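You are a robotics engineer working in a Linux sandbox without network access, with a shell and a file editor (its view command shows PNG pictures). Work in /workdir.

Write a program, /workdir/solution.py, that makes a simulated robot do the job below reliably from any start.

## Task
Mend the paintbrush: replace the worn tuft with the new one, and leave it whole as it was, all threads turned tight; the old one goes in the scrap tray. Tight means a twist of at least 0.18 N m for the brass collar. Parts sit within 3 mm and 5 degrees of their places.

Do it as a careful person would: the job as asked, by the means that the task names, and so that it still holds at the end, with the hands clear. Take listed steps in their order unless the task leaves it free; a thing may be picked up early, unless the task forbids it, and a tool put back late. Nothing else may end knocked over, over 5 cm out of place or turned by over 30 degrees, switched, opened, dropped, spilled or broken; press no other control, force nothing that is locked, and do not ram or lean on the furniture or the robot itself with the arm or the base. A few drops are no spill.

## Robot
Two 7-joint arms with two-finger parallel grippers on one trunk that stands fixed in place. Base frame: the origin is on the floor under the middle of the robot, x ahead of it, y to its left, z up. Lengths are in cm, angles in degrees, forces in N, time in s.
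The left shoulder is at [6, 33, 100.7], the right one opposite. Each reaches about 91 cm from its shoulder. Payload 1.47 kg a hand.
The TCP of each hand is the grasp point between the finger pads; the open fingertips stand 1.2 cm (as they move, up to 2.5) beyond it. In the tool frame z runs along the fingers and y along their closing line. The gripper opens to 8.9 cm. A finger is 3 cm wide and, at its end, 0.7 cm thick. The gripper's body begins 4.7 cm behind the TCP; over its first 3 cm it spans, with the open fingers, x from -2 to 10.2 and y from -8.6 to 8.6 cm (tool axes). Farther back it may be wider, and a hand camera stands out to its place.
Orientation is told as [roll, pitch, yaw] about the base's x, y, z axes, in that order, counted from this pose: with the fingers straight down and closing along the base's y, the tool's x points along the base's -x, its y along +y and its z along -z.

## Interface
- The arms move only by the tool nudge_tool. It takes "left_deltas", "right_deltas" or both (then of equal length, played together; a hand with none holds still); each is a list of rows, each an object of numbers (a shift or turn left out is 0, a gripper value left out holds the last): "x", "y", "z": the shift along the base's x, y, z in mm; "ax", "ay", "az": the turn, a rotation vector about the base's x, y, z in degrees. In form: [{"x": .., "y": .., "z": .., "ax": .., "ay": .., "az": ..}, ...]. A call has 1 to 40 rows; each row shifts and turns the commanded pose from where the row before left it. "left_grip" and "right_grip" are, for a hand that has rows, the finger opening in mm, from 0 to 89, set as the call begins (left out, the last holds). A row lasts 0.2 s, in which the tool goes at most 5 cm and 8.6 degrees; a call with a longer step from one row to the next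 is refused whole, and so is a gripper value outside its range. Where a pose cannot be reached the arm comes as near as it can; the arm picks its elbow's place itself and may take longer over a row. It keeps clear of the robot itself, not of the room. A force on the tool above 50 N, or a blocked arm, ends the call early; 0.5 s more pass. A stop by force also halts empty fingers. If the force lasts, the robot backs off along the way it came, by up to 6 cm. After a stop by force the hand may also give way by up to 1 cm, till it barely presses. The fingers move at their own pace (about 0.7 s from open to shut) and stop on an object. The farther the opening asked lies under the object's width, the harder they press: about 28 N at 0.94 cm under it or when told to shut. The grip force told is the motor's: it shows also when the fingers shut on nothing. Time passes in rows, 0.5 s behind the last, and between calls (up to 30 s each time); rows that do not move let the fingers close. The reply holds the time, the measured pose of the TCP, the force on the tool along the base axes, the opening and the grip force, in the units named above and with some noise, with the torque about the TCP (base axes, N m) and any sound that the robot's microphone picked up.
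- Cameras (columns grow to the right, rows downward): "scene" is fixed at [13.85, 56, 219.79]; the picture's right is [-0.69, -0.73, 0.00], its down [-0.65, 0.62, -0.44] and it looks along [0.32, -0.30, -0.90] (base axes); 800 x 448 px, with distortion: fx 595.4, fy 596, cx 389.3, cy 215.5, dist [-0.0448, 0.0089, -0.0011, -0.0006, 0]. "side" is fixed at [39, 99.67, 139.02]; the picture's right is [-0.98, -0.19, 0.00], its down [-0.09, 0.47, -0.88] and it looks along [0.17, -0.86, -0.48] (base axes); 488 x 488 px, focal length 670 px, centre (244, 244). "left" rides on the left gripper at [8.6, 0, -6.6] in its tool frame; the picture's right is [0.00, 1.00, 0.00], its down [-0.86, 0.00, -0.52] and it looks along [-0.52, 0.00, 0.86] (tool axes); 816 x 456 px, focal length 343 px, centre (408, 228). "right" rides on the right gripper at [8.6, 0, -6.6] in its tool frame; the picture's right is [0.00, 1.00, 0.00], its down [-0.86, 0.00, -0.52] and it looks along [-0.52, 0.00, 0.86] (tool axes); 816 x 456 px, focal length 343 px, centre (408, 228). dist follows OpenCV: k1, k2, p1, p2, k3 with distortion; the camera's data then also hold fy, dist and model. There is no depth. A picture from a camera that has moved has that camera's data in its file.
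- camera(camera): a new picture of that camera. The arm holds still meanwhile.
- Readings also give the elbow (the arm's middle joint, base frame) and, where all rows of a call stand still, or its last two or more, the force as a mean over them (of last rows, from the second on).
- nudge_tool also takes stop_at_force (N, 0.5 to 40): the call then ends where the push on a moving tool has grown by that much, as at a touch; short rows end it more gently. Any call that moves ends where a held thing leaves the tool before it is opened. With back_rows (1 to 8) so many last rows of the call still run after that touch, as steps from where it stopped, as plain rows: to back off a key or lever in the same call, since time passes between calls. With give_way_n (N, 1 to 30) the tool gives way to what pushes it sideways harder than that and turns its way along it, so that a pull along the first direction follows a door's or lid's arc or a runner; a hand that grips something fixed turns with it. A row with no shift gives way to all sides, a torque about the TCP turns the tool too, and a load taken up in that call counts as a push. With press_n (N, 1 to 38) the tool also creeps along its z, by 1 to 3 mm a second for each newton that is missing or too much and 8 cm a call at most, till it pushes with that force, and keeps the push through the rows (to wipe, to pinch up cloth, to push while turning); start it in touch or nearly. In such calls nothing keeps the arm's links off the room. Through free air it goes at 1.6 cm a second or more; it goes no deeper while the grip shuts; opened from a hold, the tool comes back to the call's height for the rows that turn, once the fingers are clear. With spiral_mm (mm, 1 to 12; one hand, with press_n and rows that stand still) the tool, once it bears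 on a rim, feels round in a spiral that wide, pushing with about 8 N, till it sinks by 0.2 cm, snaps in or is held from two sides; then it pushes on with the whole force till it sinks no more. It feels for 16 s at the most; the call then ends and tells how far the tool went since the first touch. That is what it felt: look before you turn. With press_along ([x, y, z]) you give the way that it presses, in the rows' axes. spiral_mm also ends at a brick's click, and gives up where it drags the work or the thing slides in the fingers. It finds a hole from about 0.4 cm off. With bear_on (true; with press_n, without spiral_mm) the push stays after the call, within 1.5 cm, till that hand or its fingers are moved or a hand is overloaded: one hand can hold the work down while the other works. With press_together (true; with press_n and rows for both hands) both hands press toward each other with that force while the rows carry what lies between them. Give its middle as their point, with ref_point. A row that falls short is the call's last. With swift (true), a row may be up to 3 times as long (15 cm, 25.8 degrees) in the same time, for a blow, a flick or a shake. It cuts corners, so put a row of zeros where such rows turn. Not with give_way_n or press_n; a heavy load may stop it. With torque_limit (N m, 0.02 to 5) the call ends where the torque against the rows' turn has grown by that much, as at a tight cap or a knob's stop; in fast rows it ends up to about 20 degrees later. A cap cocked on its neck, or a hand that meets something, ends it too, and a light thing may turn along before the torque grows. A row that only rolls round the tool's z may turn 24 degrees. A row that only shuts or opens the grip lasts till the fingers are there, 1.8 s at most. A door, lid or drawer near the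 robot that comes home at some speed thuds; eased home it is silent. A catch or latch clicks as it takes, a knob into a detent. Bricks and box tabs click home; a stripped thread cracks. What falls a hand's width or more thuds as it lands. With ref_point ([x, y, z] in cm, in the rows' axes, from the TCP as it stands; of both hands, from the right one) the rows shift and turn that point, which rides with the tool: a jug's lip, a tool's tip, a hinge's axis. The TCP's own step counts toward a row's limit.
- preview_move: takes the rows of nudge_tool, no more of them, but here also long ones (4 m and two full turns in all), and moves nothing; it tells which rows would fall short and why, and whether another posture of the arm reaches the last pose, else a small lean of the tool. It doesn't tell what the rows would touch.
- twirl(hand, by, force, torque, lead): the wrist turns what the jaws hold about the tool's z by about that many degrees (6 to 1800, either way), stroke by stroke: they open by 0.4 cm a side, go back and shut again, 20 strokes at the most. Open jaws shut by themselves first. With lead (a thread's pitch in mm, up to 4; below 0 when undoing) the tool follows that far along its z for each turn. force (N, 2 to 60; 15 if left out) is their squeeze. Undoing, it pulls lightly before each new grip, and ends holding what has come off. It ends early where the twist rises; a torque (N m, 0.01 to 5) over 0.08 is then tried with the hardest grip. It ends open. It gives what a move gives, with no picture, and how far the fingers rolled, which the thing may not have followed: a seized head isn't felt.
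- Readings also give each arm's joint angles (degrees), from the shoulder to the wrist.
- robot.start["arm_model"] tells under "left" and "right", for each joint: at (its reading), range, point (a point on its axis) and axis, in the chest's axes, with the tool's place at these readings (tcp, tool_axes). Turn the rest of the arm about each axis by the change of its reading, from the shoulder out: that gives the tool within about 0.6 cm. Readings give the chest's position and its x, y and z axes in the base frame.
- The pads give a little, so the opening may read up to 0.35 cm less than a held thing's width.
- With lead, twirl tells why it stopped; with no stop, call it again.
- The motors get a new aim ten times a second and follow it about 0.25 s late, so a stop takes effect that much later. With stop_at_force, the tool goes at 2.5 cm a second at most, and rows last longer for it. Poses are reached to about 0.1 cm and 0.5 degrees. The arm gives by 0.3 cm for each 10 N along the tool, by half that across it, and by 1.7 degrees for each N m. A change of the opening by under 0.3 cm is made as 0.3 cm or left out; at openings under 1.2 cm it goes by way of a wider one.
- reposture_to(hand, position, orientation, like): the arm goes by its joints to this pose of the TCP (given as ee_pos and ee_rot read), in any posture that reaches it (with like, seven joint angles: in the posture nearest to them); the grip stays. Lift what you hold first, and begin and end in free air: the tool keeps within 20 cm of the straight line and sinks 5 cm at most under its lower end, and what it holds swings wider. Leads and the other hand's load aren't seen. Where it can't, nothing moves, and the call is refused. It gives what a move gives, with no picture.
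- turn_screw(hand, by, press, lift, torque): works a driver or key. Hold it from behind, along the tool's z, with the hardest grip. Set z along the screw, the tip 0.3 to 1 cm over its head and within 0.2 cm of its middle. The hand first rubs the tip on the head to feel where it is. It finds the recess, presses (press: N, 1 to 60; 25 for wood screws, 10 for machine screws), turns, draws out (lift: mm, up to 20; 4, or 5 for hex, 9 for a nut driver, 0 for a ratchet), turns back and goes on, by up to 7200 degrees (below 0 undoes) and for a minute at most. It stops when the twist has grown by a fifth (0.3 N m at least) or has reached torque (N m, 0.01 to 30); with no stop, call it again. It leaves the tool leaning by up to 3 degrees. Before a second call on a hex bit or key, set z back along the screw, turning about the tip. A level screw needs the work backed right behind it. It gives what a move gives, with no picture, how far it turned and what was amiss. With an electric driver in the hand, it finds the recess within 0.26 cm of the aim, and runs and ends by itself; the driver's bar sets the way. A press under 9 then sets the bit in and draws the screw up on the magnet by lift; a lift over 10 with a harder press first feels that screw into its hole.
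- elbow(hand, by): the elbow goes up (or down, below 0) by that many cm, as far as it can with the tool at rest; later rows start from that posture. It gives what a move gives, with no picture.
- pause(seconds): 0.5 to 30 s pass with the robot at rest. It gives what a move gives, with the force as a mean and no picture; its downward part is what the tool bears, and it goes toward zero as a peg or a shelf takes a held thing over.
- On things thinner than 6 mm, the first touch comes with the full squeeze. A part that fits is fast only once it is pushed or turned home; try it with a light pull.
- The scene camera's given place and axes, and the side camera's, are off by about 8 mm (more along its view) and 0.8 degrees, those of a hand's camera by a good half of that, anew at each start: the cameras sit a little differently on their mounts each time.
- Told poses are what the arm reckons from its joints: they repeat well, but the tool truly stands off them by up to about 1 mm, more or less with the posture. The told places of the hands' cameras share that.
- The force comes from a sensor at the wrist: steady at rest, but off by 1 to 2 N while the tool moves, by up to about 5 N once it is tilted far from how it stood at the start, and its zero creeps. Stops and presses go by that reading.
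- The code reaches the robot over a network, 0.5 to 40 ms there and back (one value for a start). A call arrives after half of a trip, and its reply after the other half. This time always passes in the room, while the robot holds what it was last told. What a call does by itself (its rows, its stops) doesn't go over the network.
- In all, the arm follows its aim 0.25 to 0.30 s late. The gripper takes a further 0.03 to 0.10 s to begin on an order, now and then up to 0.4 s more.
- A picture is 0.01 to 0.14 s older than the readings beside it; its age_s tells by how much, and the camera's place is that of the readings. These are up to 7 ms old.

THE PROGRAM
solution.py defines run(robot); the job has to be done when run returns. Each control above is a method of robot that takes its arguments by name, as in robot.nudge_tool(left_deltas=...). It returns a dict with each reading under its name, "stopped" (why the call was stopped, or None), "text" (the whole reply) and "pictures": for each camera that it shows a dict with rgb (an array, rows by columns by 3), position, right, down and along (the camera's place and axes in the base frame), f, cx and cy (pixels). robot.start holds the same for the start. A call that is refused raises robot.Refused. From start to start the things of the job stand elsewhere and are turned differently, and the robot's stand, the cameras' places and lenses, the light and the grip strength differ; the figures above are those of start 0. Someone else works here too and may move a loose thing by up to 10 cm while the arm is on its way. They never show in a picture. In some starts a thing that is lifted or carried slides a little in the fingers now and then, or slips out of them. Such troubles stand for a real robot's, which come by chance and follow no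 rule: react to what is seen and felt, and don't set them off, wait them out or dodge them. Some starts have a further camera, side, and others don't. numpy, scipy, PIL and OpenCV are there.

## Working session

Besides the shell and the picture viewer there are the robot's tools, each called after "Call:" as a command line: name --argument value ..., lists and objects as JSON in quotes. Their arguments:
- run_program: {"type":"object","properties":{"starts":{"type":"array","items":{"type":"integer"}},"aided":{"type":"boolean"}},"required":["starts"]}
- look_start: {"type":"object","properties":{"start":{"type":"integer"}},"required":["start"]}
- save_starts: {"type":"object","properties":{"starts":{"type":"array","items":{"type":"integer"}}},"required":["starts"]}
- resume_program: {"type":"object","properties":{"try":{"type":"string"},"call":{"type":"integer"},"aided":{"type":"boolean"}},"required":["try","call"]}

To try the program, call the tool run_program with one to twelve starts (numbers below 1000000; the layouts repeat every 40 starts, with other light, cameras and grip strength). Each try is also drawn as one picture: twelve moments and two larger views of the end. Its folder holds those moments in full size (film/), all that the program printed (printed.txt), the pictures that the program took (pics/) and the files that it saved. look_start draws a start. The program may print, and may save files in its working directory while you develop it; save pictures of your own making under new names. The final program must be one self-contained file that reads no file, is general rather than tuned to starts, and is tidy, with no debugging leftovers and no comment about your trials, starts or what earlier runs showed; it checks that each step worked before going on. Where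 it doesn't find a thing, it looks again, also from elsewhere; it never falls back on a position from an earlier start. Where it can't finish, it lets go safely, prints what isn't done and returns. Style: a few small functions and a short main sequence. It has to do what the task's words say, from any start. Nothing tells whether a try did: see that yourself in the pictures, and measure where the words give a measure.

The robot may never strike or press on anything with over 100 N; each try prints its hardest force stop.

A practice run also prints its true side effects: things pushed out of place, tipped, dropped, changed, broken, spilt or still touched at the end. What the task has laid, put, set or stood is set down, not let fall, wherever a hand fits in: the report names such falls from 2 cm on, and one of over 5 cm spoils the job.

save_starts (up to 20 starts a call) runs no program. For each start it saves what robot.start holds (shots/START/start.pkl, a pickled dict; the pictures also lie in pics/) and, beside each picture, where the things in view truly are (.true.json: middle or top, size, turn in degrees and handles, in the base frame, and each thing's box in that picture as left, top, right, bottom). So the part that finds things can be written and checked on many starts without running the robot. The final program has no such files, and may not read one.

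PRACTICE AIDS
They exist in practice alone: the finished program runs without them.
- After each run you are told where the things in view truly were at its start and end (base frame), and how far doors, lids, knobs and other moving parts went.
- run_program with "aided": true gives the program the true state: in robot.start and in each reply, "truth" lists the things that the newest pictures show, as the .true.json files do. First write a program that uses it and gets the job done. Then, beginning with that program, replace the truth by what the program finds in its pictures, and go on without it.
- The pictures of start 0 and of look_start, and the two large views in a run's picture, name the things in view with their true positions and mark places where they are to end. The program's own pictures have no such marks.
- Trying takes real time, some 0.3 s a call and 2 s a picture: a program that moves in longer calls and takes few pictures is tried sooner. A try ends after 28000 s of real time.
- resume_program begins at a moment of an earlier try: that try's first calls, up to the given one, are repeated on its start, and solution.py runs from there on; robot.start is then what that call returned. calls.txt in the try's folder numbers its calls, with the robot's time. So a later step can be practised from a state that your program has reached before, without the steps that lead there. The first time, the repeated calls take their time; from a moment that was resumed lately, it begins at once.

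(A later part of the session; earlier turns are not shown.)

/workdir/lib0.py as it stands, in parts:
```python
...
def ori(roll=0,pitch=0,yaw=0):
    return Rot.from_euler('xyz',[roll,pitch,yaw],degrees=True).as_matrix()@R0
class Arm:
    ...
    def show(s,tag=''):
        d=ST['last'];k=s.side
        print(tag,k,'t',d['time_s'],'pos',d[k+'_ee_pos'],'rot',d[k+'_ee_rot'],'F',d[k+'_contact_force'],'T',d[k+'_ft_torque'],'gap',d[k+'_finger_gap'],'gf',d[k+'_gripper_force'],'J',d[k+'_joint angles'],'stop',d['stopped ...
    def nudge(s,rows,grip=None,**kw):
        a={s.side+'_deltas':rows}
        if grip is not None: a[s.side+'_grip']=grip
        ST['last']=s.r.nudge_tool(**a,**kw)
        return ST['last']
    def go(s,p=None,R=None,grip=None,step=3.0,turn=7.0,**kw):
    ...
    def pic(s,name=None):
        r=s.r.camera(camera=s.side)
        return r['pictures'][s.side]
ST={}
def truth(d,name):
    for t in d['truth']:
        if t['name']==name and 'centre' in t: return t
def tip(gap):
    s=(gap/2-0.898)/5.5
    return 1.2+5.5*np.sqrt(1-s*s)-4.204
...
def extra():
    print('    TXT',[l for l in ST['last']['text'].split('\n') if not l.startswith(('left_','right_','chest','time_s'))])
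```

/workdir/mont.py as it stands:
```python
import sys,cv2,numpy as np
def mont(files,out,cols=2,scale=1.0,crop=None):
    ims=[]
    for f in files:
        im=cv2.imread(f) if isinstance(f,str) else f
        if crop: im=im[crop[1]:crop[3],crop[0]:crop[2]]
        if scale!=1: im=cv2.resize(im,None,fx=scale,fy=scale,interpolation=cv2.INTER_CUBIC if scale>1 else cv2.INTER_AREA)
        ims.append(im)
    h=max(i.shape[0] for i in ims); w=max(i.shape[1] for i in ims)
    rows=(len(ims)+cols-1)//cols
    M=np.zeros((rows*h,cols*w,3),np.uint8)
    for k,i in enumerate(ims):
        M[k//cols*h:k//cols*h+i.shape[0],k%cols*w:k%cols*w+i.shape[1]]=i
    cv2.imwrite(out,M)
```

```bash
cd /workdir; grep -v "joints allow a turn about the tool's z of: \[[-0-9., ]*\]\"\]$" runs/004_start2/printed.txt | cut -c1-170 | head -60; ls runs/004_start2/pics | grep png; python3 -c "
from mont import *
import glob
fs=sorted(glob.glob('runs/004_start2/pics/*.png'))[4:]
ims=[cv2.rotate(cv2.imread(f),cv2.ROTATE_180)[:,200:616] for f in fs]
mont(ims,'v/a.png',4)
"
```

```text
 left t 3.5 pos [51.92, 24.62, 104.16] rot [-0.1, 0.1, -59.2] F [0.0, 0.1, 0.1] T [-0.01, 0.01, -0.01] gap 8.88 gf 0.1 J [146.8, -96.5, -37.7, 99.3, -88.3, 142.6, -175.4]
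 left t 5.0 pos [52.0, 24.56, 103.97] rot [-0.1, -0.5, -59.3] F [0.0, 0.0, 0.1] T [0.0, 0.01, 0.0] gap 8.88 gf 0.0 J [148.3, -98.3, -35.7, 99.9, -90.4, 144.2, -175.5] sto
 right t 7.2 pos [60.0, 1.08, 98.04] rot [-0.1, 0.0, 0.0] F [0.1, -0.1, 0.6] T [0.03, 0.01, 0.0] gap 5.01 gf 0.1 J [57.8, 42.0, -43.8, 64.6, 27.7, 83.3, -161.2] stop None
 right t 11.1 pos [60.02, 0.91, 89.68] rot [-0.1, -0.1, 0.0] F [0.1, 0.0, 0.2] T [-0.01, 0.01, 0.01] gap 5.01 gf 0.1 J [61.3, 44.9, -44.6, 75.7, 31.4, 71.7, -164.4] stop 
grip right t 12.8 pos [60.02, 0.92, 89.67] rot [-0.1, 0.0, 0.0] F [0.0, -0.1, -0.1] T [0.02, -0.01, 0.01] gap 3.19 gf 16.2 J [61.3, 44.9, -44.5, 75.7, 31.4, 71.7, -164.4]
      new tuft [53.4, -15.3, 77.7] [3.0, 3.0, 7.4] -172.0 0 [74.0, 81.4]
      twine bridle [60.0, 1.0, 87.9] [3.2, 3.2, 1.8] -90.0 0 [87.0, 88.8]
      brass collar [60.0, 1.0, 85.8] [4.6, 4.6, 2.3] -90.0 0 [84.7, 87.0]
      worn tuft [60.0, 1.0, 88.2] [3.0, 3.0, 7.4] -90.0 0 [84.5, 91.9]
      paintbrush handle [60.0, 1.0, 79.9] [3.7, 3.7, 10.7] -90.0 0 [74.6, 85.3]
      scrap tray [51.7, 13.1, 75.3] [12.0, 10.0, 2.6] -110.0 0 [74.0, 76.6]
up right t 14.0 pos [60.03, 0.9, 89.8] rot [-0.1, -0.1, 0.0] F [0.1, 0.2, 0.1] T [-0.02, 0.01, 0.0] gap 3.19 gf 16.7 J [61.3, 44.9, -44.5, 75.6, 31.3, 71.8, -164.4] stop 
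up right t 15.2 pos [60.02, 0.92, 89.87] rot [-0.1, -0.1, 0.0] F [0.0, 0.1, 0.0] T [-0.01, -0.01, 0.0] gap 3.19 gf 16.3 J [61.2, 44.8, -44.5, 75.5, 31.3, 72.0, -164.3] st
up right t 16.4 pos [60.04, 0.92, 89.98] rot [-0.1, 0.0, 0.0] F [-0.1, 0.2, -0.1] T [-0.03, -0.02, 0.0] gap 3.19 gf 16.1 J [61.2, 44.8, -44.5, 75.4, 31.2, 72.1, -164.3] s
up right t 17.5 pos [60.03, 0.91, 90.09] rot [-0.1, 0.0, 0.0] F [0.0, 0.3, -0.3] T [-0.04, 0.0, 0.01] gap 3.19 gf 16.4 J [61.2, 44.7, -44.5, 75.3, 31.1, 72.2, -164.2] sto
up right t 18.7 pos [60.02, 0.92, 90.17] rot [-0.1, 0.0, 0.0] F [0.1, 0.0, -0.4] T [-0.01, 0.01, 0.0] gap 3.19 gf 16.6 J [61.2, 44.7, -44.5, 75.2, 31.1, 72.3, -164.2] sto
up right t 19.9 pos [60.03, 0.92, 90.29] rot [-0.1, 0.0, 0.0] F [0.0, 0.2, -0.5] T [-0.04, -0.02, -0.01] gap 3.19 gf 16.4 J [61.1, 44.6, -44.5, 75.1, 31.0, 72.5, -164.2] 
up right t 21.0 pos [60.02, 0.92, 90.38] rot [-0.1, 0.0, 0.0] F [0.1, 0.1, -0.4] T [-0.03, 0.01, -0.01] gap 3.19 gf 16.2 J [61.1, 44.5, -44.5, 75.0, 31.0, 72.6, -164.1] s
up right t 22.2 pos [60.03, 0.93, 90.48] rot [-0.1, 0.0, 0.0] F [0.3, 0.3, -0.3] T [-0.05, 0.03, -0.01] gap 3.19 gf 16.1 J [61.1, 44.5, -44.5, 74.9, 30.9, 72.7, -164.1] s
      new tuft [53.4, -15.3, 77.7] [3.0, 3.0, 7.4] -172.0 0 [74.0, 81.4]
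      twine bridle [60.0, 1.0, 88.7] [3.2, 3.2, 1.8] -90.0 0 [87.8, 89.6]
      brass collar [60.0, 1.0, 85.8] [4.6, 4.6, 2.3] -90.0 0 [84.7, 87.0]
      worn tuft [60.0, 1.0, 88.2] [3.0, 3.0, 7.4] -90.0 0 [84.5, 91.9]
      paintbrush handle [60.0, 1.0, 79.9] [3.7, 3.7, 10.7] -90.0 0 [74.6, 85.3]
      scrap tray [51.7, 13.1, 75.3] [12.0, 10.0, 2.6] -110.0 0 [74.0, 76.6]
 right t 23.4 pos [59.99, 0.96, 96.99] rot [0.0, 0.0, 0.0] F [0.1, 0.1, -0.4] T [-0.02, 0.03, 0.02] gap 3.19 gf 16.2 J [58.6, 41.9, -44.0, 66.9, 27.9, 81.4, -161.7] stop 
      new tuft [53.4, -15.3, 77.7] [3.0, 3.0, 7.4] -172.0 0 [74.0, 81.4]
      twine bridle [59.9, 1.1, 95.2] [3.2, 3.2, 1.8] -90.0 0 [94.3, 96.1]
      brass collar [60.0, 1.0, 85.8] [4.6, 4.6, 2.3] -90.0 0 [84.7, 87.0]
      worn tuft [60.0, 1.0, 88.2] [3.0, 3.0, 7.4] -90.0 0 [84.5, 91.9]
      paintbrush handle [60.0, 1.0, 79.9] [3.7, 3.7, 10.7] -90.0 0 [74.6, 85.3]
      scrap tray [51.7, 13.1, 75.3] [12.0, 10.0, 2.6] -110.0 0 [74.0, 76.6]
 right t 25.0 pos [49.94, -4.99, 96.99] rot [-0.1, 0.0, 0.0] F [-0.1, -0.1, -0.3] T [0.0, -0.03, 0.0] gap 3.19 gf 16.0 J [82.9, 16.4, -56.2, 104.1, 14.7, 67.3, -157.9] st
 right t 27.0 pos [50.1, -4.99, 78.03] rot [0.2, -0.1, 0.0] F [0.0, 0.1, -0.2] T [0.0, 0.0, -0.01] gap 3.16 gf 15.9 J [70.2, 32.8, -40.1, 115.0, 31.0, 43.0, -168.8] stop 
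down right t 29.0 pos [50.06, -4.97, 76.54] rot [0.2, -0.1, 0.0] F [0.0, 0.2, -0.1] T [-0.05, -0.01, -0.01] gap 3.16 gf 15.2 J [66.5, 33.3, -35.7, 115.2, 29.7, 40.5, -167
    TXT ["right joints allow a turn about the tool's z of: [360.0, -70.0]", "stopped in row 7 (right hand): the force on the tool changed by as much as was asked; the com
open right t 29.9 pos [50.06, -4.97, 76.54] rot [0.2, -0.1, 0.0] F [0.0, 0.0, -0.3] T [-0.01, -0.01, -0.01] gap 5.01 gf 0.1 J [66.5, 33.3, -35.7, 115.2, 29.8, 40.5, -167.
 right t 32.1 pos [49.91, -5.0, 97.94] rot [0.0, 0.1, -0.1] F [-0.3, 0.4, -0.5] T [-0.05, -0.05, -0.01] gap 5.01 gf 0.0 J [73.2, 12.6, -44.7, 103.4, 9.6, 67.9, -154.3] st
 right t 33.5 pos [60.04, 1.03, 98.16] rot [-0.1, 0.0, 0.0] F [-0.1, 0.1, 0.3] T [-0.01, -0.03, 0.0] gap 6.19 gf 0.1 J [55.1, 40.4, -38.7, 64.7, 24.1, 82.5, -159.6] stop 
 right t 38.4 pos [60.06, 0.92, 87.33] rot [0.0, 0.0, -0.1] F [0.2, -0.1, -0.3] T [0.01, 0.01, 0.01] gap 6.19 gf 0.0 J [58.5, 44.4, -38.9, 77.8, 28.3, 67.6, -163.0] stop 
      new tuft [53.4, -15.3, 77.7] [3.0, 3.0, 7.4] -172.0 0 [74.0, 81.4]
      clamp ring [60.0, 1.0, 86.1] [3.6, 3.6, 0.9] -90.0 0 [85.7, 86.6]
      twine bridle [50.0, -4.9, 74.9] [3.2, 3.2, 1.8] -97.0 0 [74.0, 75.8]
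      brass collar [60.0, 1.0, 85.8] [4.6, 4.6, 2.3] -90.0 0 [84.7, 87.0]
      worn tuft [60.0, 1.0, 88.2] [3.0, 3.0, 7.4] -90.0 0 [84.5, 91.9]
      paintbrush handle [60.0, 1.0, 79.9] [3.7, 3.7, 10.7] -90.0 0 [74.6, 85.3]
      scrap tray [51.7, 13.1, 75.3] [12.0, 10.0, 2.6] -110.0 0 [74.0, 76.6]
twirl right t 56.0 pos [60.08, 0.92, 87.77] rot [-0.1, 0.1, -0.1] F [-0.1, -0.2, -1.9] T [-0.01, 0.0, 0.0] gap 4.65 gf 28.4 J [46.0, 39.4, -19.7, 78.1, 13.6, 65.0, -155.2
    TXT ['fingers rolled: -180.0', 'strokes: 2', 'stopped: it has come off its thread and is still held']
dict_keys(['stopped', 'text', 'time_s', 'left_ee_pos', 'left_ee_rot', 'left_contact_force', 'left_ft_torque', 'left_finger_gap', 'left_gripper_force', 'left_joint angles'
      new tuft [53.4, -15.3, 77.7] [3.0, 3.0, 7.4] -172.0 0 [74.0, 81.4]
      clamp ring [60.0, 1.0, 86.6] [3.6, 3.6, 0.9] -88.0 0 [86.1, 87.0]
      twine bridle [50.0, -4.9, 74.9] [3.2, 3.2, 1.8] -97.0 0 [74.0, 75.8]
      brass collar [60.0, 1.0, 86.3] [4.6, 4.6, 2.3] 90.0 0 [85.2, 87.5]
      worn tuft [60.0, 1.0, 88.6] [3.0, 3.0, 7.4] -88.0 0 [84.9, 92.3]
      paintbrush handle [60.0, 1.0, 80.4] [3.7, 3.7, 10.7] -88.0 0 [75.0, 85.7]
      scrap tray [51.7, 13.1, 75.3] [12.0, 10.0, 2.6] -110.0 0 [74.0, 76.6]
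000_left.png
000_right.png
000_scene.png
000_side.png
008_left.png
009_right.png
020_left.png
022_left.png
023_right.png
033_left.png
034_right.png
037_left.png
038_right.png
```

View /workdir/v/a.png

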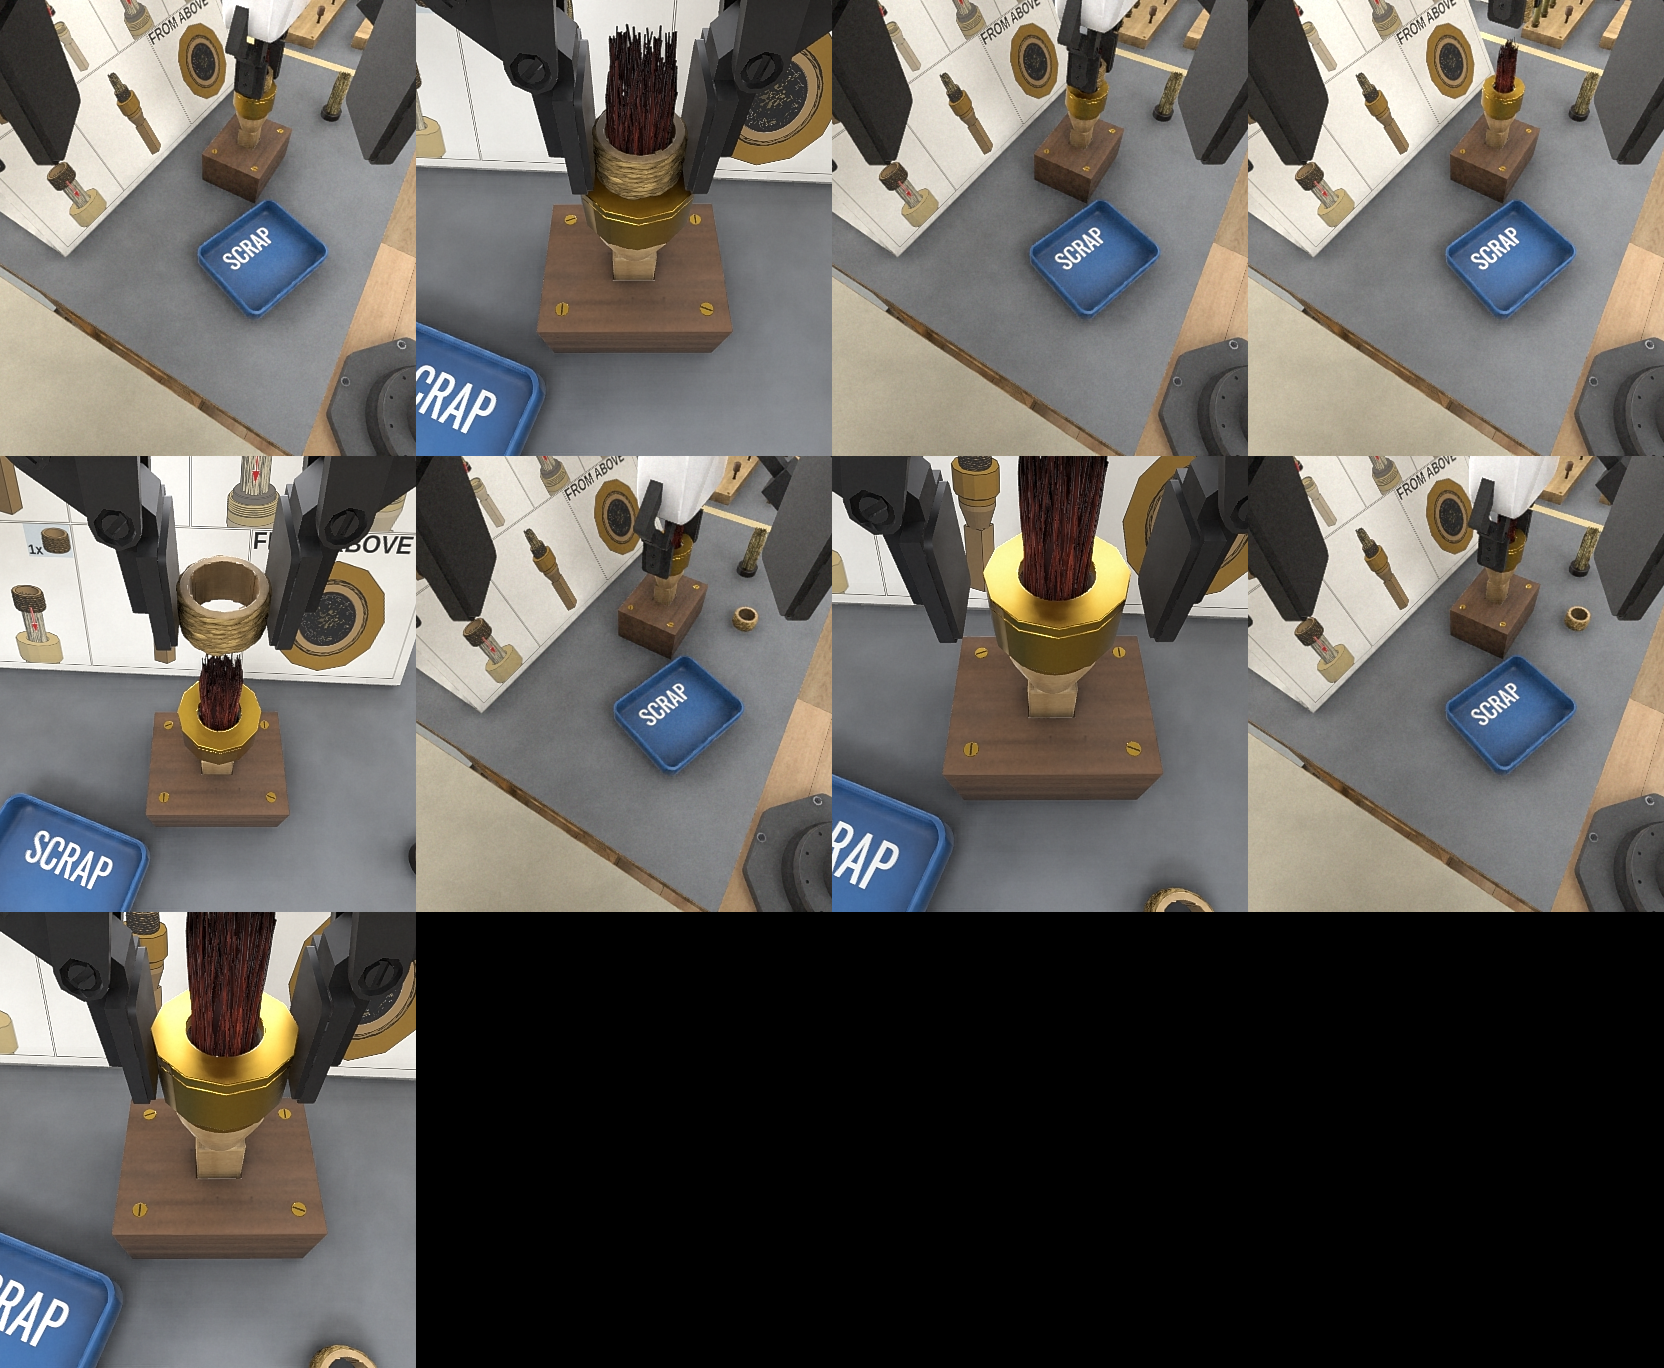

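```bash
cd /workdir; tail -8 runs/004_start2/calls.txt; cat > e3.py <<'E'
def trs(robot,cam,names):
    r=robot.camera(camera=cam)
    print('      ',[(t['name'],t['centre'],t.get('yaw'),t.get('tilt'),t.get('foot_top_z')) for t in r['truth'] if 'centre' in t and any(k in t['name'] for k in names)])
def run(robot):
    ST['last']=robot.start
    L,A=Arm(robot,'left'),Arm(robot,'right')
    A.nudge([{}]); A.show()
    for k in range(6):
        A.nudge([{'az':-20}]*9,grip=58); A.show('back'); extra()
        A.nudge([{}],grip=36); A.show('grip')
        for j in range(2):
            A.nudge([{'az':15,'z':0.06}]*6); A.show('turn')
        trs(robot,'left',['collar','handle','clamp'])
        A.nudge([{}],grip=58)
        trs(robot,'left',['collar','handle','clamp'])
E
cat lib0.py e3.py > solution.py
```

```text
24 32.1 s nudge_tool
25 33.5 s nudge_tool
26 38.4 s nudge_tool
27 38.4 s camera
28 38.4 s camera
29 56.0 s twirl
30 56.1 s camera
31 56.1 s camera
```

Call:
resume_program --try "004_start2" --call 26 --aided true

```text
start 2: the program ran to its end; ended at 90 s after 43 calls; force stops 0; side effects: none; picture: runs/005_start2/film.png
truly, at the start (base frame, cm): new tuft middle [53.4, -15.3, 77.7], turned -172.0 degrees; twine bridle middle [60.0, 1.0, 87.9], turned -90.0 degrees; brass collar middle [60.0, 1.0, 85.8], turned -90.0 degrees; worn tuft middle [60.0, 1.0, 88.2], turned -90.0 degrees; scrap tray top [51.7, 13.1, 74.4], turned -110.0 degrees; scrap tray middle [51.7, 13.1, 75.3], turned -110.0 degrees; paintbrush handle middle [60.0, 1.0, 79.9], turned -90.0 degrees; madder red t-shirt middle [48.2, 50.4, 76.6], its own corners (two of the hem, then the upper outer ends) [[50.0, 49.7, 74.1], [46.6, 55.5, 74.1], [44.4, 59.1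, 74.5], [54.8, 43.1, 74.1]], the middle of its top edge [48.1, 61.9, 74.1], 24% lying open; locking peg middle [64.1, -36.9, 76.5], turned -90.0 degrees; short cane middle [68.7, -32.8, 77.8], turned -90.0 degrees; brush stock middle [51.1, -43.0, 75.1], turned -90.0 degrees; short cane middle [68.7, -36.9, 77.8], turned -90.0 degrees
truly, at the end (base frame, cm): new tuft middle [53.4, -15.3, 77.7], turned -172.0 degrees; clamp ring middle [60.1, 1.1, 86.1], turned -89.0 degrees; twine bridle middle [50.0, -4.9, 74.9], turned -97.0 degrees; brass collar middle [60.0, 1.0, 86.3], turned -93.0 degrees; worn tuft middle [60.0, 1.0, 88.2], turned -90.0 degrees; scrap tray top [51.7, 13.1, 74.4], turned -110.0 degrees; paintbrush handle middle [60.0, 1.0, 79.9], turned -90.0 degrees; scrap tray middle [51.7, 13.1, 75.3], turned -110.0 degrees; paintbrush leaflet middle [80.0, 3.0, 87.3], turned -93.0 degrees; short cane middle [68.7, -32.8, 77.8], turned -90.0 degrees; madder red t-shirt middle [48.2, 50.4, 76.6], its own corners (two of the hem, then the upper outer ends) [[50.0, 49.7, 74.1], [46.6, 55.5, 74.1], [44.4, 59.1, 74.5], [54.8, 43.1, 74.1]], the middle of its top edge [48.1, 61.9, 74.1], 24% lying open; locking peg middle [64.1, -36.9, 76.5], turned -90.0 degrees; short cane middle [68.7, -36.9, 77.8], turned -90.0 degrees; short cane middle [68.7, -41.0, 77.8], turned -90.0 degrees
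T [-0.11, -0.04, -0.03] gap 4.65 gf 28.2 J [59.1, 44.4, -39.7, 77.5, 28.5, 68.2, -162.9] stop None
       [('brass collar', [59.8, 1.1, 86.2], -93.0, 1, [85.0, 87.3]), ('paintbrush handle', [59.9, 1.0, 80.0], -90.0, 1, [74.6, 85.4])]
       [('brass collar', [60.0, 1.0, 86.1], -93.0, 0, [85.0, 87.3]), ('paintbrush handle', [60.0, 1.0, 79.9], -90.0, 0, [74.6, 85.3])]
back right t 74.2 pos [59.97, 0.95, 87.74] rot [0.1, 0.2, 179.9] F [0.1, 0.2, 0.1] T [-0.04, 0.01, 0.0] gap 5.77 gf 0.1 J [71.5, 57.7, -66.2, 75.8, 52.0, 78.3, 6.7] stop None
    TXT ["right joints allow a turn about the tool's z of: [170.0, -200.0]"]
grip right t 75.1 pos [59.96, 0.96, 87.74] rot [0.1, 0.2, 180.0] F [-0.1, 0.3, 0.0] T [-0.05, 0.0, 0.0] gap 4.65 gf 27.9 J [71.5, 57.6, -66.1, 75.8, 51.9, 78.3, 6.7] stop None
turn right t 77.7 pos [60.0, 0.98, 87.78] rot [0.2, -0.4, -90.1] F [0.8, -1.1, -0.2] T [-0.17, 0.03, -0.01] gap 4.65 gf 27.7 J [66.3, 50.3, -53.3, 76.4, 39.8, 72.6, -78.2] stop None
turn right t 79.5 pos [59.98, 1.0, 87.86] rot [-0.1, -0.1, 0.2] F [0.4, -1.1, -0.3] T [-0.14, 0.12, -0.01] gap 4.65 gf 27.7 J [59.2, 44.4, -40.0, 77.4, 28.7, 68.4, -163.3] stop None
       [('brass collar', [59.8, 1.1, 86.3], 87.0, 1, [85.1, 87.5]), ('paintbrush handle', [59.9, 1.1, 80.0], -90.0, 1, [74.6, 85.4])]
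       [('brass collar', [60.0, 1.0, 86.2], 87.0, 0, [85.1, 87.4]), ('paintbrush handle', [60.0, 1.0, 79.9], -90.0, 0, [74.6, 85.3])]
back right t 83.0 pos [59.93, 1.03, 87.96] rot [0.1, 0.1, -179.9] F [0.2, 0.1, -0.1] T [-0.01, 0.02, -0.01] gap 5.77 gf 0.0 J [71.5, 57.8, -66.6, 75.4, 52.2, 78.9, 6.6] stop None
    TXT ["right joints allow a turn about the tool's z of: [170.0, -200.0]"]
grip right t 84.8 pos [59.95, 1.02, 87.97] rot [0.1, 0.1, -179.9] F [0.0, -0.2, 2.0] T [0.01, 0.04, -0.01] gap 4.65 gf 27.7 J [71.4, 57.8, -66.5, 75.4, 52.2, 78.9, 6.6] stop None
turn right t 86.7 pos [60.02, 0.92, 87.99] rot [0.0, -0.2, -89.9] F [1.0, -1.0, 2.2] T [-0.07, -0.01, -0.01] gap 4.65 gf 27.9 J [66.4, 50.5, -54.0, 76.2, 40.5, 73.3, -78.7] stop None
turn right t 88.5 pos [60.01, 0.92, 88.02] rot [-0.1, 0.2, -0.1] F [1.4, -0.8, 0.2] T [-0.14, -0.06, -0.01] gap 4.65 gf 27.6 J [58.8, 44.3, -39.7, 77.0, 28.5, 68.9, -163.0] stop None
       [('brass collar', [59.8, 1.0, 86.3], -93.0, 1, [85.1, 87.5]), ('paintbrush handle', [59.9, 1.0, 80.0], -90.0, 1, [74.6, 85.3])]
       [('brass collar', [60.0, 1.0, 86.3], -93.0, 0, [85.1, 87.4]), ('paintbrush handle', [60.0, 1.0, 79.9], -90.0, 0, [74.6, 85.3])]
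```

```bash
cd /workdir; grep -v TXT runs/005_start2/printed.txt | sed 's/ J \[.*stop/ stop/' | cut -c1-190 | head -32
```

```text
 right t 39.1 pos [60.01, 0.98, 87.36] rot [0.0, 0.0, 0.0] F [0.4, 0.4, -0.1] T [-0.07, 0.04, 0.0] gap 6.19 gf 0.0 stop None
back right t 41.5 pos [59.98, 1.04, 87.3] rot [0.1, 0.2, -180.0] F [0.1, 0.2, -0.3] T [-0.03, 0.01, 0.0] gap 5.8 gf 0.0 stop None
grip right t 42.6 pos [59.99, 1.0, 87.3] rot [0.1, 0.2, -179.9] F [0.0, -0.4, 0.1] T [-0.03, -0.03, -0.02] gap 4.65 gf 27.9 stop None
turn right t 44.4 pos [60.02, 0.93, 87.33] rot [0.3, -0.1, -90.0] F [1.2, -0.7, 0.1] T [-0.13, -0.07, -0.01] gap 4.65 gf 28.0 stop None
turn right t 46.2 pos [60.03, 0.96, 87.35] rot [-0.1, 0.0, 0.1] F [1.1, -0.1, -1.6] T [-0.06, -0.05, -0.03] gap 4.65 gf 27.5 stop None
       [('brass collar', [59.9, 1.0, 85.9], 88.0, 1, [84.7, 87.1]), ('paintbrush handle', [60.0, 1.0, 80.0], -89.0, 1, [74.6, 85.3])]
       [('brass collar', [60.0, 1.0, 85.9], 88.0, 0, [84.8, 87.1]), ('paintbrush handle', [60.0, 1.0, 79.9], -90.0, 0, [74.6, 85.3])]
back right t 49.6 pos [59.97, 1.0, 87.45] rot [0.1, 0.2, 179.9] F [0.1, 0.2, 0.0] T [-0.03, 0.01, 0.0] gap 5.77 gf 0.1 stop None
grip right t 51.0 pos [59.98, 0.96, 87.45] rot [0.1, 0.2, 179.9] F [-0.1, 0.4, 0.1] T [-0.04, -0.04, 0.0] gap 4.65 gf 27.6 stop None
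turn right t 52.8 pos [60.0, 0.91, 87.47] rot [0.3, -0.1, -90.0] F [1.3, -0.9, 0.2] T [-0.12, -0.09, -0.02] gap 4.65 gf 28.0 stop None
turn right t 54.7 pos [59.99, 0.96, 87.5] rot [-0.1, 0.0, 0.0] F [0.7, -0.3, -1.5] T [-0.04, -0.02, -0.01] gap 4.65 gf 28.0 stop None
       [('brass collar', [59.9, 1.1, 86.0], -92.0, 1, [84.8, 87.2]), ('paintbrush handle', [60.0, 1.0, 80.0], -89.0, 1, [74.6, 85.3])]
       [('brass collar', [60.0, 1.0, 86.0], -92.0, 0, [84.8, 87.1]), ('paintbrush handle', [60.0, 1.0, 79.9], -90.0, 0, [74.6, 85.3])]
back right t 58.1 pos [60.0, 0.96, 87.52] rot [0.1, 0.2, 179.6] F [-0.2, 0.0, 0.1] T [-0.01, -0.02, 0.01] gap 5.77 gf 0.1 stop None
grip right t 59.1 pos [60.0, 0.95, 87.52] rot [0.1, 0.2, -179.8] F [0.0, 0.4, 0.1] T [-0.01, 0.0, -0.01] gap 4.65 gf 27.8 stop None
turn right t 60.9 pos [60.02, 0.89, 87.55] rot [0.2, 0.0, -90.1] F [2.0, -0.9, 0.2] T [-0.11, -0.21, -0.03] gap 4.65 gf 28.0 stop None
turn right t 62.8 pos [60.03, 0.94, 87.6] rot [0.0, 0.1, 0.0] F [1.1, -0.9, -0.2] T [-0.03, -0.05, -0.02] gap 4.65 gf 27.9 stop None
       [('brass collar', [59.9, 1.0, 86.1], 87.0, 1, [84.9, 87.3]), ('paintbrush handle', [60.0, 1.0, 80.0], -89.0, 1, [74.6, 85.3])]
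       [('brass collar', [60.0, 1.0, 86.1], 87.0, 0, [84.9, 87.2]), ('paintbrush handle', [60.0, 1.0, 79.9], -89.0, 0, [74.6, 85.3])]
back right t 66.2 pos [59.94, 1.06, 87.67] rot [0.1, 0.3, 179.8] F [-0.1, 0.3, 0.2] T [-0.05, -0.02, -0.02] gap 5.77 gf 0.0 stop None
grip right t 67.2 pos [59.97, 1.0, 87.66] rot [0.1, 0.3, 179.9] F [0.1, 0.3, 0.1] T [-0.09, -0.01, -0.01] gap 4.65 gf 28.1 stop None
turn right t 69.0 pos [59.96, 0.93, 87.73] rot [0.3, -0.2, -89.9] F [1.9, -1.0, 0.3] T [-0.11, -0.05, -0.03] gap 4.65 gf 27.4 stop None
turn right t 70.7 pos [59.97, 0.97, 87.76] rot [-0.3, -0.1, -0.1] F [1.9, -1.0, -1.6] T [-0.11, -0.04, -0.03] gap 4.65 gf 28.2 stop None
       [('brass collar', [59.8, 1.1, 86.2], -93.0, 1, [85.0, 87.3]), ('paintbrush handle', [59.9, 1.0, 80.0], -90.0, 1, [74.6, 85.4])]
       [('brass collar', [60.0, 1.0, 86.1], -93.0, 0, [85.0, 87.3]), ('paintbrush handle', [60.0, 1.0, 79.9], -90.0, 0, [74.6, 85.3])]
back right t 74.2 pos [59.97, 0.95, 87.74] rot [0.1, 0.2, 179.9] F [0.1, 0.2, 0.1] T [-0.04, 0.01, 0.0] gap 5.77 gf 0.1 stop None
grip right t 75.1 pos [59.96, 0.96, 87.74] rot [0.1, 0.2, 180.0] F [-0.1, 0.3, 0.0] T [-0.05, 0.0, 0.0] gap 4.65 gf 27.9 stop None
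turn right t 77.7 pos [60.0, 0.98, 87.78] rot [0.2, -0.4, -90.1] F [0.8, -1.1, -0.2] T [-0.17, 0.03, -0.01] gap 4.65 gf 27.7 stop None
turn right t 79.5 pos [59.98, 1.0, 87.86] rot [-0.1, -0.1, 0.2] F [0.4, -1.1, -0.3] T [-0.14, 0.12, -0.01] gap 4.65 gf 27.7 stop None
       [('brass collar', [59.8, 1.1, 86.3], 87.0, 1, [85.1, 87.5]), ('paintbrush handle', [59.9, 1.1, 80.0], -90.0, 1, [74.6, 85.4])]
       [('brass collar', [60.0, 1.0, 86.2], 87.0, 0, [85.1, 87.4]), ('paintbrush handle', [60.0, 1.0, 79.9], -90.0, 0, [74.6, 85.3])]
back right t 83.0 pos [59.93, 1.03, 87.96] rot [0.1, 0.1, -179.9] F [0.2, 0.1, -0.1] T [-0.01, 0.02, -0.01] gap 5.77 gf 0.0 stop None
```

```bash
cd /workdir; cat >> lib0.py <<'E'
def trs(robot,cam,names):
    r=robot.camera(camera=cam)
    print('      ',[(t['name'],t['centre'],t.get('yaw'),t.get('tilt'),t.get('foot_top_z')) for t in r['truth'] if 'centre' in t and any(k in t['name'] for k in names)])
    return r
E
sed -i "s/,'J',d\[k+'_joint angles'\]//" lib0.py
cat > e4.py <<'E'
def run(robot):
    ST['last']=robot.start
    L,A=Arm(robot,'left'),Arm(robot,'right')
    b=np.array([60,1.])
    for yaw in (-7.5,-15,-22.5,-30):
        A.go([60,1,87.75],ori(0,0,yaw),grip=58)
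        A.nudge([{}],grip=36); A.show('grip')
        A.nudge([{}],grip=58)
    A.go([60,1,87.75],ori(0,0,0),grip=58)
    ST['last']=robot.pause(seconds=1); A.show('pause')
    A.nudge([{}],grip=36); A.show('grip')
    A.nudge([{'z':2}]*3+[{}]*3); A.show('lift')
    ST['last']=robot.pause(seconds=1); A.show('pause')
    trs(robot,'left',['collar','handle','clamp']); A.pic()
    A.nudge([{'z':2}]*3+[{}]*3); A.show('lift')
    ST['last']=robot.pause(seconds=1); A.show('pause')
    trs(robot,'left',['collar','handle','clamp']); A.pic()
E
cat lib0.py e4.py > solution.py; tail -3 runs/005_start2/calls.txt
```

```text
67 88.5 s camera
68 89.5 s nudge_tool
69 89.5 s camera
```

Call:
resume_program --try "005_start2" --call 69 --aided true

```text
start 2: the program ran to its end; ended at 113 s after 23 calls; force stops 0; side effects: mop collar is still touched; picture: runs/006_start2/film.png
truly, at the start (base frame, cm): new tuft middle [53.4, -15.3, 77.7], turned -172.0 degrees; twine bridle middle [60.0, 1.0, 87.9], turned -90.0 degrees; brass collar middle [60.0, 1.0, 85.8], turned -90.0 degrees; worn tuft middle [60.0, 1.0, 88.2], turned -90.0 degrees; scrap tray top [51.7, 13.1, 74.4], turned -110.0 degrees; scrap tray middle [51.7, 13.1, 75.3], turned -110.0 degrees; paintbrush handle middle [60.0, 1.0, 79.9], turned -90.0 degrees; madder red t-shirt middle [48.2, 50.4, 76.6], its own corners (two of the hem, then the upper outer ends) [[50.0, 49.7, 74.1], [46.6, 55.5, 74.1], [44.4, 59.1, 74.5], [54.8, 43.1, 74.1]], the middle of its top edge [48.1, 61.9, 74.1], 24% lying open; locking peg middle [64.1, -36.9, 76.5], turned -90.0 degrees; short cane middle [68.7, -32.8, 77.8], turned -90.0 degrees; brush stock middle [51.1, -43.0, 75.1], turned -90.0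 degrees; short cane middle [68.7, -36.9, 77.8], turned -90.0 degrees
truly, at the end (base frame, cm): new tuft middle [53.4, -15.3, 77.7], turned -172.0 degrees; clamp ring middle [60.1, 1.1, 87.3], turned -89.0 degrees; twine bridle middle [50.0, -4.9, 74.9], turned -97.0 degrees; brass collar middle [60.0, 1.1, 87.5], turned -93.0 degrees; worn tuft middle [60.0, 1.0, 89.4], turned -90.0 degrees; scrap tray top [51.7, 13.1, 74.4], turned -110.0 degrees; paintbrush handle middle [60.0, 1.1, 81.1], turned -90.0 degrees; scrap tray middle [51.7, 13.1, 75.3], turned -110.0 degrees; paintbrush leaflet middle [80.0, 3.0, 87.3], turned -93.0 degrees; short cane middle [68.7, -32.8, 77.8], turned -90.0 degrees; madder red t-shirt middle [48.2, 50.4, 76.6], its own corners (two of the hem, then the upper outer ends) [[50.0, 49.7, 74.1], [46.6, 55.5, 74.1], [44.4, 59.1, 74.5], [54.8, 43.1, 74.1]], the middle of its top edge [48.1, 61.9, 74.1], 24% lying open; locking peg middle [64.1, -36.9, 76.5], turned -90.0 degrees; short cane middle [68.7, -36.9, 77.8], turned -90.0 degrees; short cane middle [68.7, -41.0, 77.8], turned -90.0 degrees
grip right t 91.7 pos [60.01, 1.03, 87.73] rot [0.2, -0.2, -7.3] F [0.2, 0.1, 0.1] T [-0.03, -0.01, 0.0] gap 4.65 gf 28.1 stop None
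grip right t 94.8 pos [60.03, 1.01, 87.85] rot [0.0, -0.1, -15.1] F [0.1, 0.1, 0.2] T [-0.05, 0.01, 0.0] gap 4.51 gf 25.7 stop None
grip right t 97.7 pos [59.97, 0.96, 87.78] rot [0.2, 0.3, -22.3] F [0.1, 0.5, 0.2] T [-0.09, 0.03, 0.0] gap 4.56 gf 25.7 stop None
grip right t 100.8 pos [60.03, 1.04, 87.76] rot [-0.4, 0.0, -30.1] F [-0.2, -0.1, 0.5] T [-0.08, 0.06, -0.01] gap 4.65 gf 26.9 stop None
pause right t 104.8 pos [59.95, 0.94, 87.76] rot [0.1, 0.0, -0.1] F [0.2, 0.5, 0.3] T [-0.08, 0.02, -0.01] gap 5.77 gf 0.2 stop None
grip right t 105.8 pos [59.96, 0.94, 87.77] rot [0.1, 0.0, -0.1] F [0.3, 0.2, 0.2] T [-0.07, 0.04, -0.02] gap 4.65 gf 27.6 stop None
lift right t 107.6 pos [59.96, 0.98, 88.31] rot [0.1, 0.0, -0.1] F [0.2, 0.3, -2.2] T [-0.07, 0.01, -0.01] gap 4.65 gf 27.9 stop None
pause right t 109.1 pos [59.96, 0.98, 88.31] rot [0.1, 0.0, -0.1] F [0.1, 0.4, -1.9] T [-0.08, 0.0, -0.01] gap 4.65 gf 27.8 stop None
       [('clamp ring', [60.1, 1.1, 86.7], -89.0, 0, [86.2, 87.1]), ('brass collar', [60.0, 1.1, 86.8], -93.0, 0, [85.6, 88.0]), ('paintbrush handle', [60.0, 1.1, 80.5], -90.0, 0, [75.1, 85.8])]
lift right t 111.0 pos [59.96, 0.97, 88.95] rot [0.1, 0.0, -0.1] F [0.1, 0.3, -2.4] T [-0.04, 0.02, -0.01] gap 4.65 gf 28.0 stop None
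pause right t 112.5 pos [59.96, 0.97, 88.95] rot [0.1, 0.0, -0.1] F [0.1, 0.4, -2.3] T [-0.06, 0.01, 0.0] gap 4.65 gf 27.3 stop None
       [('clamp ring', [60.1, 1.1, 87.3], -89.0, 0, [86.9, 87.8]), ('brass collar', [60.0, 1.1, 87.5], -93.0, 0, [86.3, 88.6]), ('paintbrush handle', [60.0, 1.1, 81.1], -90.0, 0, [75.8, 86.5])]
```

```bash
cd /workdir; cat > e5.py <<'E'
def run(robot):
    ST['last']=robot.start
    L,A=Arm(robot,'left'),Arm(robot,'right')
    z=87.75
    for k in range(8):
        A.go([60,1,z],ori(0,0,-104),grip=58,turn=8)
        A.nudge([{}],grip=35); A.show('grip')
        A.nudge([{'az':15,'z':0.0625}]*6); z+=0.0375; A.show('turn')
        ST['last']=robot.pause(seconds=.5); f0=ST['last']['right_contact_force'][2]
        A.nudge([{'z':2}]*3+[{}]*3); A.show('lift')
        f1=ST['last']['right_contact_force'][2]
        r=trs(robot,'left',['collar','handle','clamp'])
        if truth(r,'paintbrush handle')['centre'][2]<80.1: break
        A.nudge([{'z':-2}]*3)
        A.nudge([{}],grip=58)
    A.pic()
    A.go([60,1,90],step=1);A.show(); A.pic()
    A.go([60,1,97],step=1);A.show(); A.pic()
    trs(robot,'left',['collar','handle','clamp'])
    A.go([50,-5+-0,97]);
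    A.go([58,-11,97]);A.go([58,-11,78]); A.go([58,-11,75.5],stop_at_force=3,step=0.3); A.show('down')
    A.nudge([{}],grip=62)
    A.go([58,-11,97],ori(0,0,0)); A.pic()
    A.go([60,1,97],grip=52); A.pic()
    A.go([60,1,85.65+tip(3.6)],stop_at_force=5); A.show(); A.pic()
    trs(robot,'left',['collar','handle','clamp','worn'])
    A.nudge([{}],grip=28); A.show('grip'); A.pic()
    A.go([60,1,89],step=.3);A.show(); A.pic()
    A.go([60,1,97],step=1);A.show(); A.pic()
    trs(robot,'left',['collar','handle','clamp','worn'])
E
cat lib0.py e5.py > solution.py
```

```text
(no output)
```

Call:
resume_program --try "005_start2" --call 69 --aided true

```text
start 2: the program ran to its end; ended at 122 s after 31 calls; force stops 0; side effects: mop ring is still touched; picture: runs/007_start2/film.png
truly, at the start (base frame, cm): new tuft middle [53.4, -15.3, 77.7], turned -172.0 degrees; twine bridle middle [60.0, 1.0, 87.9], turned -90.0 degrees; brass collar middle [60.0, 1.0, 85.8], turned -90.0 degrees; worn tuft middle [60.0, 1.0, 88.2], turned -90.0 degrees; scrap tray top [51.7, 13.1, 74.4], turned -110.0 degrees; scrap tray middle [51.7, 13.1, 75.3], turned -110.0 degrees; paintbrush handle middle [60.0, 1.0, 79.9], turned -90.0 degrees; madder red t-shirt middle [48.2, 50.4, 76.6], its own corners (two of the hem, then the upper outer ends) [[50.0, 49.7, 74.1], [46.6, 55.5, 74.1], [44.4, 59.1, 74.5], [54.8, 43.1, 74.1]], the middle of its top edge [48.1, 61.9, 74.1], 24% lying open; locking peg middle [64.1, -36.9, 76.5], turned -90.0 degrees; short cane middle [68.7, -32.8, 77.8], turned -90.0 degrees; brush stock middle [51.1, -43.0, 75.1], turned -90.0 degrees; short cane middle [68.7, -36.9, 77.8], turned -90.0 degrees
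truly, at the end (base frame, cm): new tuft middle [53.4, -15.3, 77.7], turned -172.0 degrees; clamp ring middle [60.1, 1.1, 95.1], turned -87.0 degrees; twine bridle middle [50.0, -4.9, 74.9], turned -97.0 degrees; brass collar middle [57.9, -10.9, 75.1], turned -3.0 degrees; worn tuft middle [60.0, 1.1, 88.2], turned -88.0 degrees; scrap tray top [51.7, 13.1, 74.4], turned -110.0 degrees; paintbrush handle middle [60.0, 1.0, 79.9], turned -89.0 degrees; paintbrush leaflet middle [80.0, 3.0, 87.3], turned -93.0 degrees; scrap tray middle [51.7, 13.1, 75.3], turned -110.0 degrees; madder red t-shirt middle [48.2, 50.4, 76.6], its own corners (two of the hem, then the upper outer ends) [[50.0, 49.7, 74.1], [46.6, 55.5, 74.1], [44.4, 59.1, 74.5], [54.8, 43.1, 74.1]], the middle of its top edge [48.1, 61.9, 74.1], 24% lying open; short cane middle [68.7, -32.8, 77.8], turned -90.0 degrees; locking peg middle [64.1, -36.9, 76.5], turned -90.0 degrees; short cane middle [68.7, -36.9, 77.8], turned -90.0 degrees
grip right t 93.8 pos [60.04, 0.98, 87.76] rot [0.1, 0.1, -104.0] F [0.2, 0.2, 0.5] T [-0.02, 0.01, -0.01] gap 4.56 gf 28.2 stop None
turn right t 95.6 pos [59.96, 0.97, 87.74] rot [-0.1, -0.1, -13.5] F [0.5, 0.1, 0.2] T [-0.1, 0.05, -0.01] gap 4.56 gf 28.2 stop None
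lift right t 98.4 pos [59.98, 0.94, 88.48] rot [0.0, 0.0, -13.7] F [0.2, 0.7, -1.0] T [-0.09, 0.01, -0.01] gap 4.56 gf 28.1 stop None
       [('clamp ring', [60.0, 1.1, 86.1], -87.0, 0, [85.7, 86.6]), ('brass collar', [59.9, 1.0, 87.0], -3.0, 0, [85.8, 88.2]), ('paintbrush handle', [60.0, 1.0, 79.9], -89.0, 0, [74.6, 85.3])]
 right t 99.5 pos [60.03, 1.06, 89.98] rot [0.0, -0.1, -13.7] F [0.1, 0.1, -1.4] T [-0.02, 0.01, 0.0] gap 4.56 gf 28.2 stop None
 right t 101.8 pos [59.96, 0.92, 96.95] rot [0.0, 0.0, -13.7] F [0.2, 0.4, -0.7] T [-0.07, 0.02, -0.02] gap 4.56 gf 27.7 stop None
       [('clamp ring', [60.0, 1.1, 86.1], -87.0, 0, [85.7, 86.6]), ('brass collar', [59.9, 1.0, 95.5], -3.0, 0, [94.4, 96.7]), ('paintbrush handle', [60.0, 1.0, 79.9], -89.0, 0, [74.6, 85.3])]
down right t 108.6 pos [57.94, -10.99, 76.61] rot [0.1, -0.2, -13.7] F [0.2, 0.4, 0.2] T [-0.09, 0.01, 0.0] gap 4.56 gf 28.1 stop stopped in row 7 (right hand): the force on the tool changed by as much as was asked; the commanded pose now lies on the row's line, as far along as the tool got
 right t 117.4 pos [59.92, 0.94, 88.04] rot [0.2, 0.0, 0.1] F [0.4, 0.4, 0.4] T [-0.07, 0.05, -0.01] gap 5.21 gf 0.1 stop None
       [('clamp ring', [60.0, 1.1, 86.1], -87.0, 0, [85.7, 86.6]), ('brass collar', [57.9, -10.9, 75.1], -3.0, 0, [74.0, 76.3]), ('worn tuft', [60.0, 1.0, 88.2], -89.0, 0, [84.5, 91.9]), ('paintbrush handle', [60.0, 1.0, 79.9], -89.0, 0, [74.6, 85.3])]
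grip right t 118.4 pos [59.92, 0.94, 88.05] rot [0.2, 0.0, 0.1] F [0.3, 0.2, 0.1] T [-0.03, 0.03, 0.0] gap 3.61 gf 19.5 stop None
 right t 119.8 pos [60.03, 1.11, 88.96] rot [0.2, 0.0, 0.1] F [0.2, 0.3, -0.1] T [-0.06, 0.03, -0.01] gap 3.61 gf 19.6 stop None
 right t 122.3 pos [60.04, 1.01, 97.0] rot [0.2, 0.0, 0.1] F [0.2, 0.4, -0.3] T [-0.07, 0.02, -0.01] gap 3.61 gf 19.7 stop None
       [('clamp ring', [60.1, 1.1, 95.1], -87.0, 1, [94.7, 95.6]), ('brass collar', [57.9, -10.9, 75.1], -3.0, 0, [74.0, 76.3]), ('worn tuft', [60.0, 1.1, 88.2], -88.0, 0, [84.5, 91.9]), ('paintbrush handle', [60.0, 1.0, 79.9], -89.0, 0, [74.6, 85.3])]
```

```bash
cd /workdir; cat > vw.py <<'E'
import sys,glob,os
from mont import *
run=sys.argv[1]; cam=sys.argv[2]; a=int(sys.argv[3]) if len(sys.argv)>3 else 1; b=int(sys.argv[4]) if len(sys.argv)>4 else 999
cols=int(sys.argv[5]) if len(sys.argv)>5 else 4
full=len(sys.argv)>6
d=glob.glob(f'runs/{run}_*')[0]
fs=[f for f in sorted(glob.glob(d+f'/pics/*{cam}*.png')) if a<=int(os.path.basename(f)[:3])<=b]
ims=[]
for f in fs:
    im=cv2.imread(f)
    if 'left' in f or 'right' in f:
        im=cv2.rotate(im,cv2.ROTATE_180)
        if not full: im=im[:380,220:596].copy()
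    cv2.putText(im,os.path.basename(f)[:5],(3,im.shape[0]-6),0,0.5,(0,255,0),1)
    ims.append(im)
print([os.path.basename(f) for f in fs])
mont(ims,'v/a.png',cols)
E
python3 vw.py 007 right; tail -1 runs/007_start2/calls.txt
```

```text
['096_right.png', '098_right.png', '101_right.png', '110_right.png', '112_right.png', '115_right.png', '118_right.png', '120_right.png', '122_right.png']
100 122.3 s camera
```

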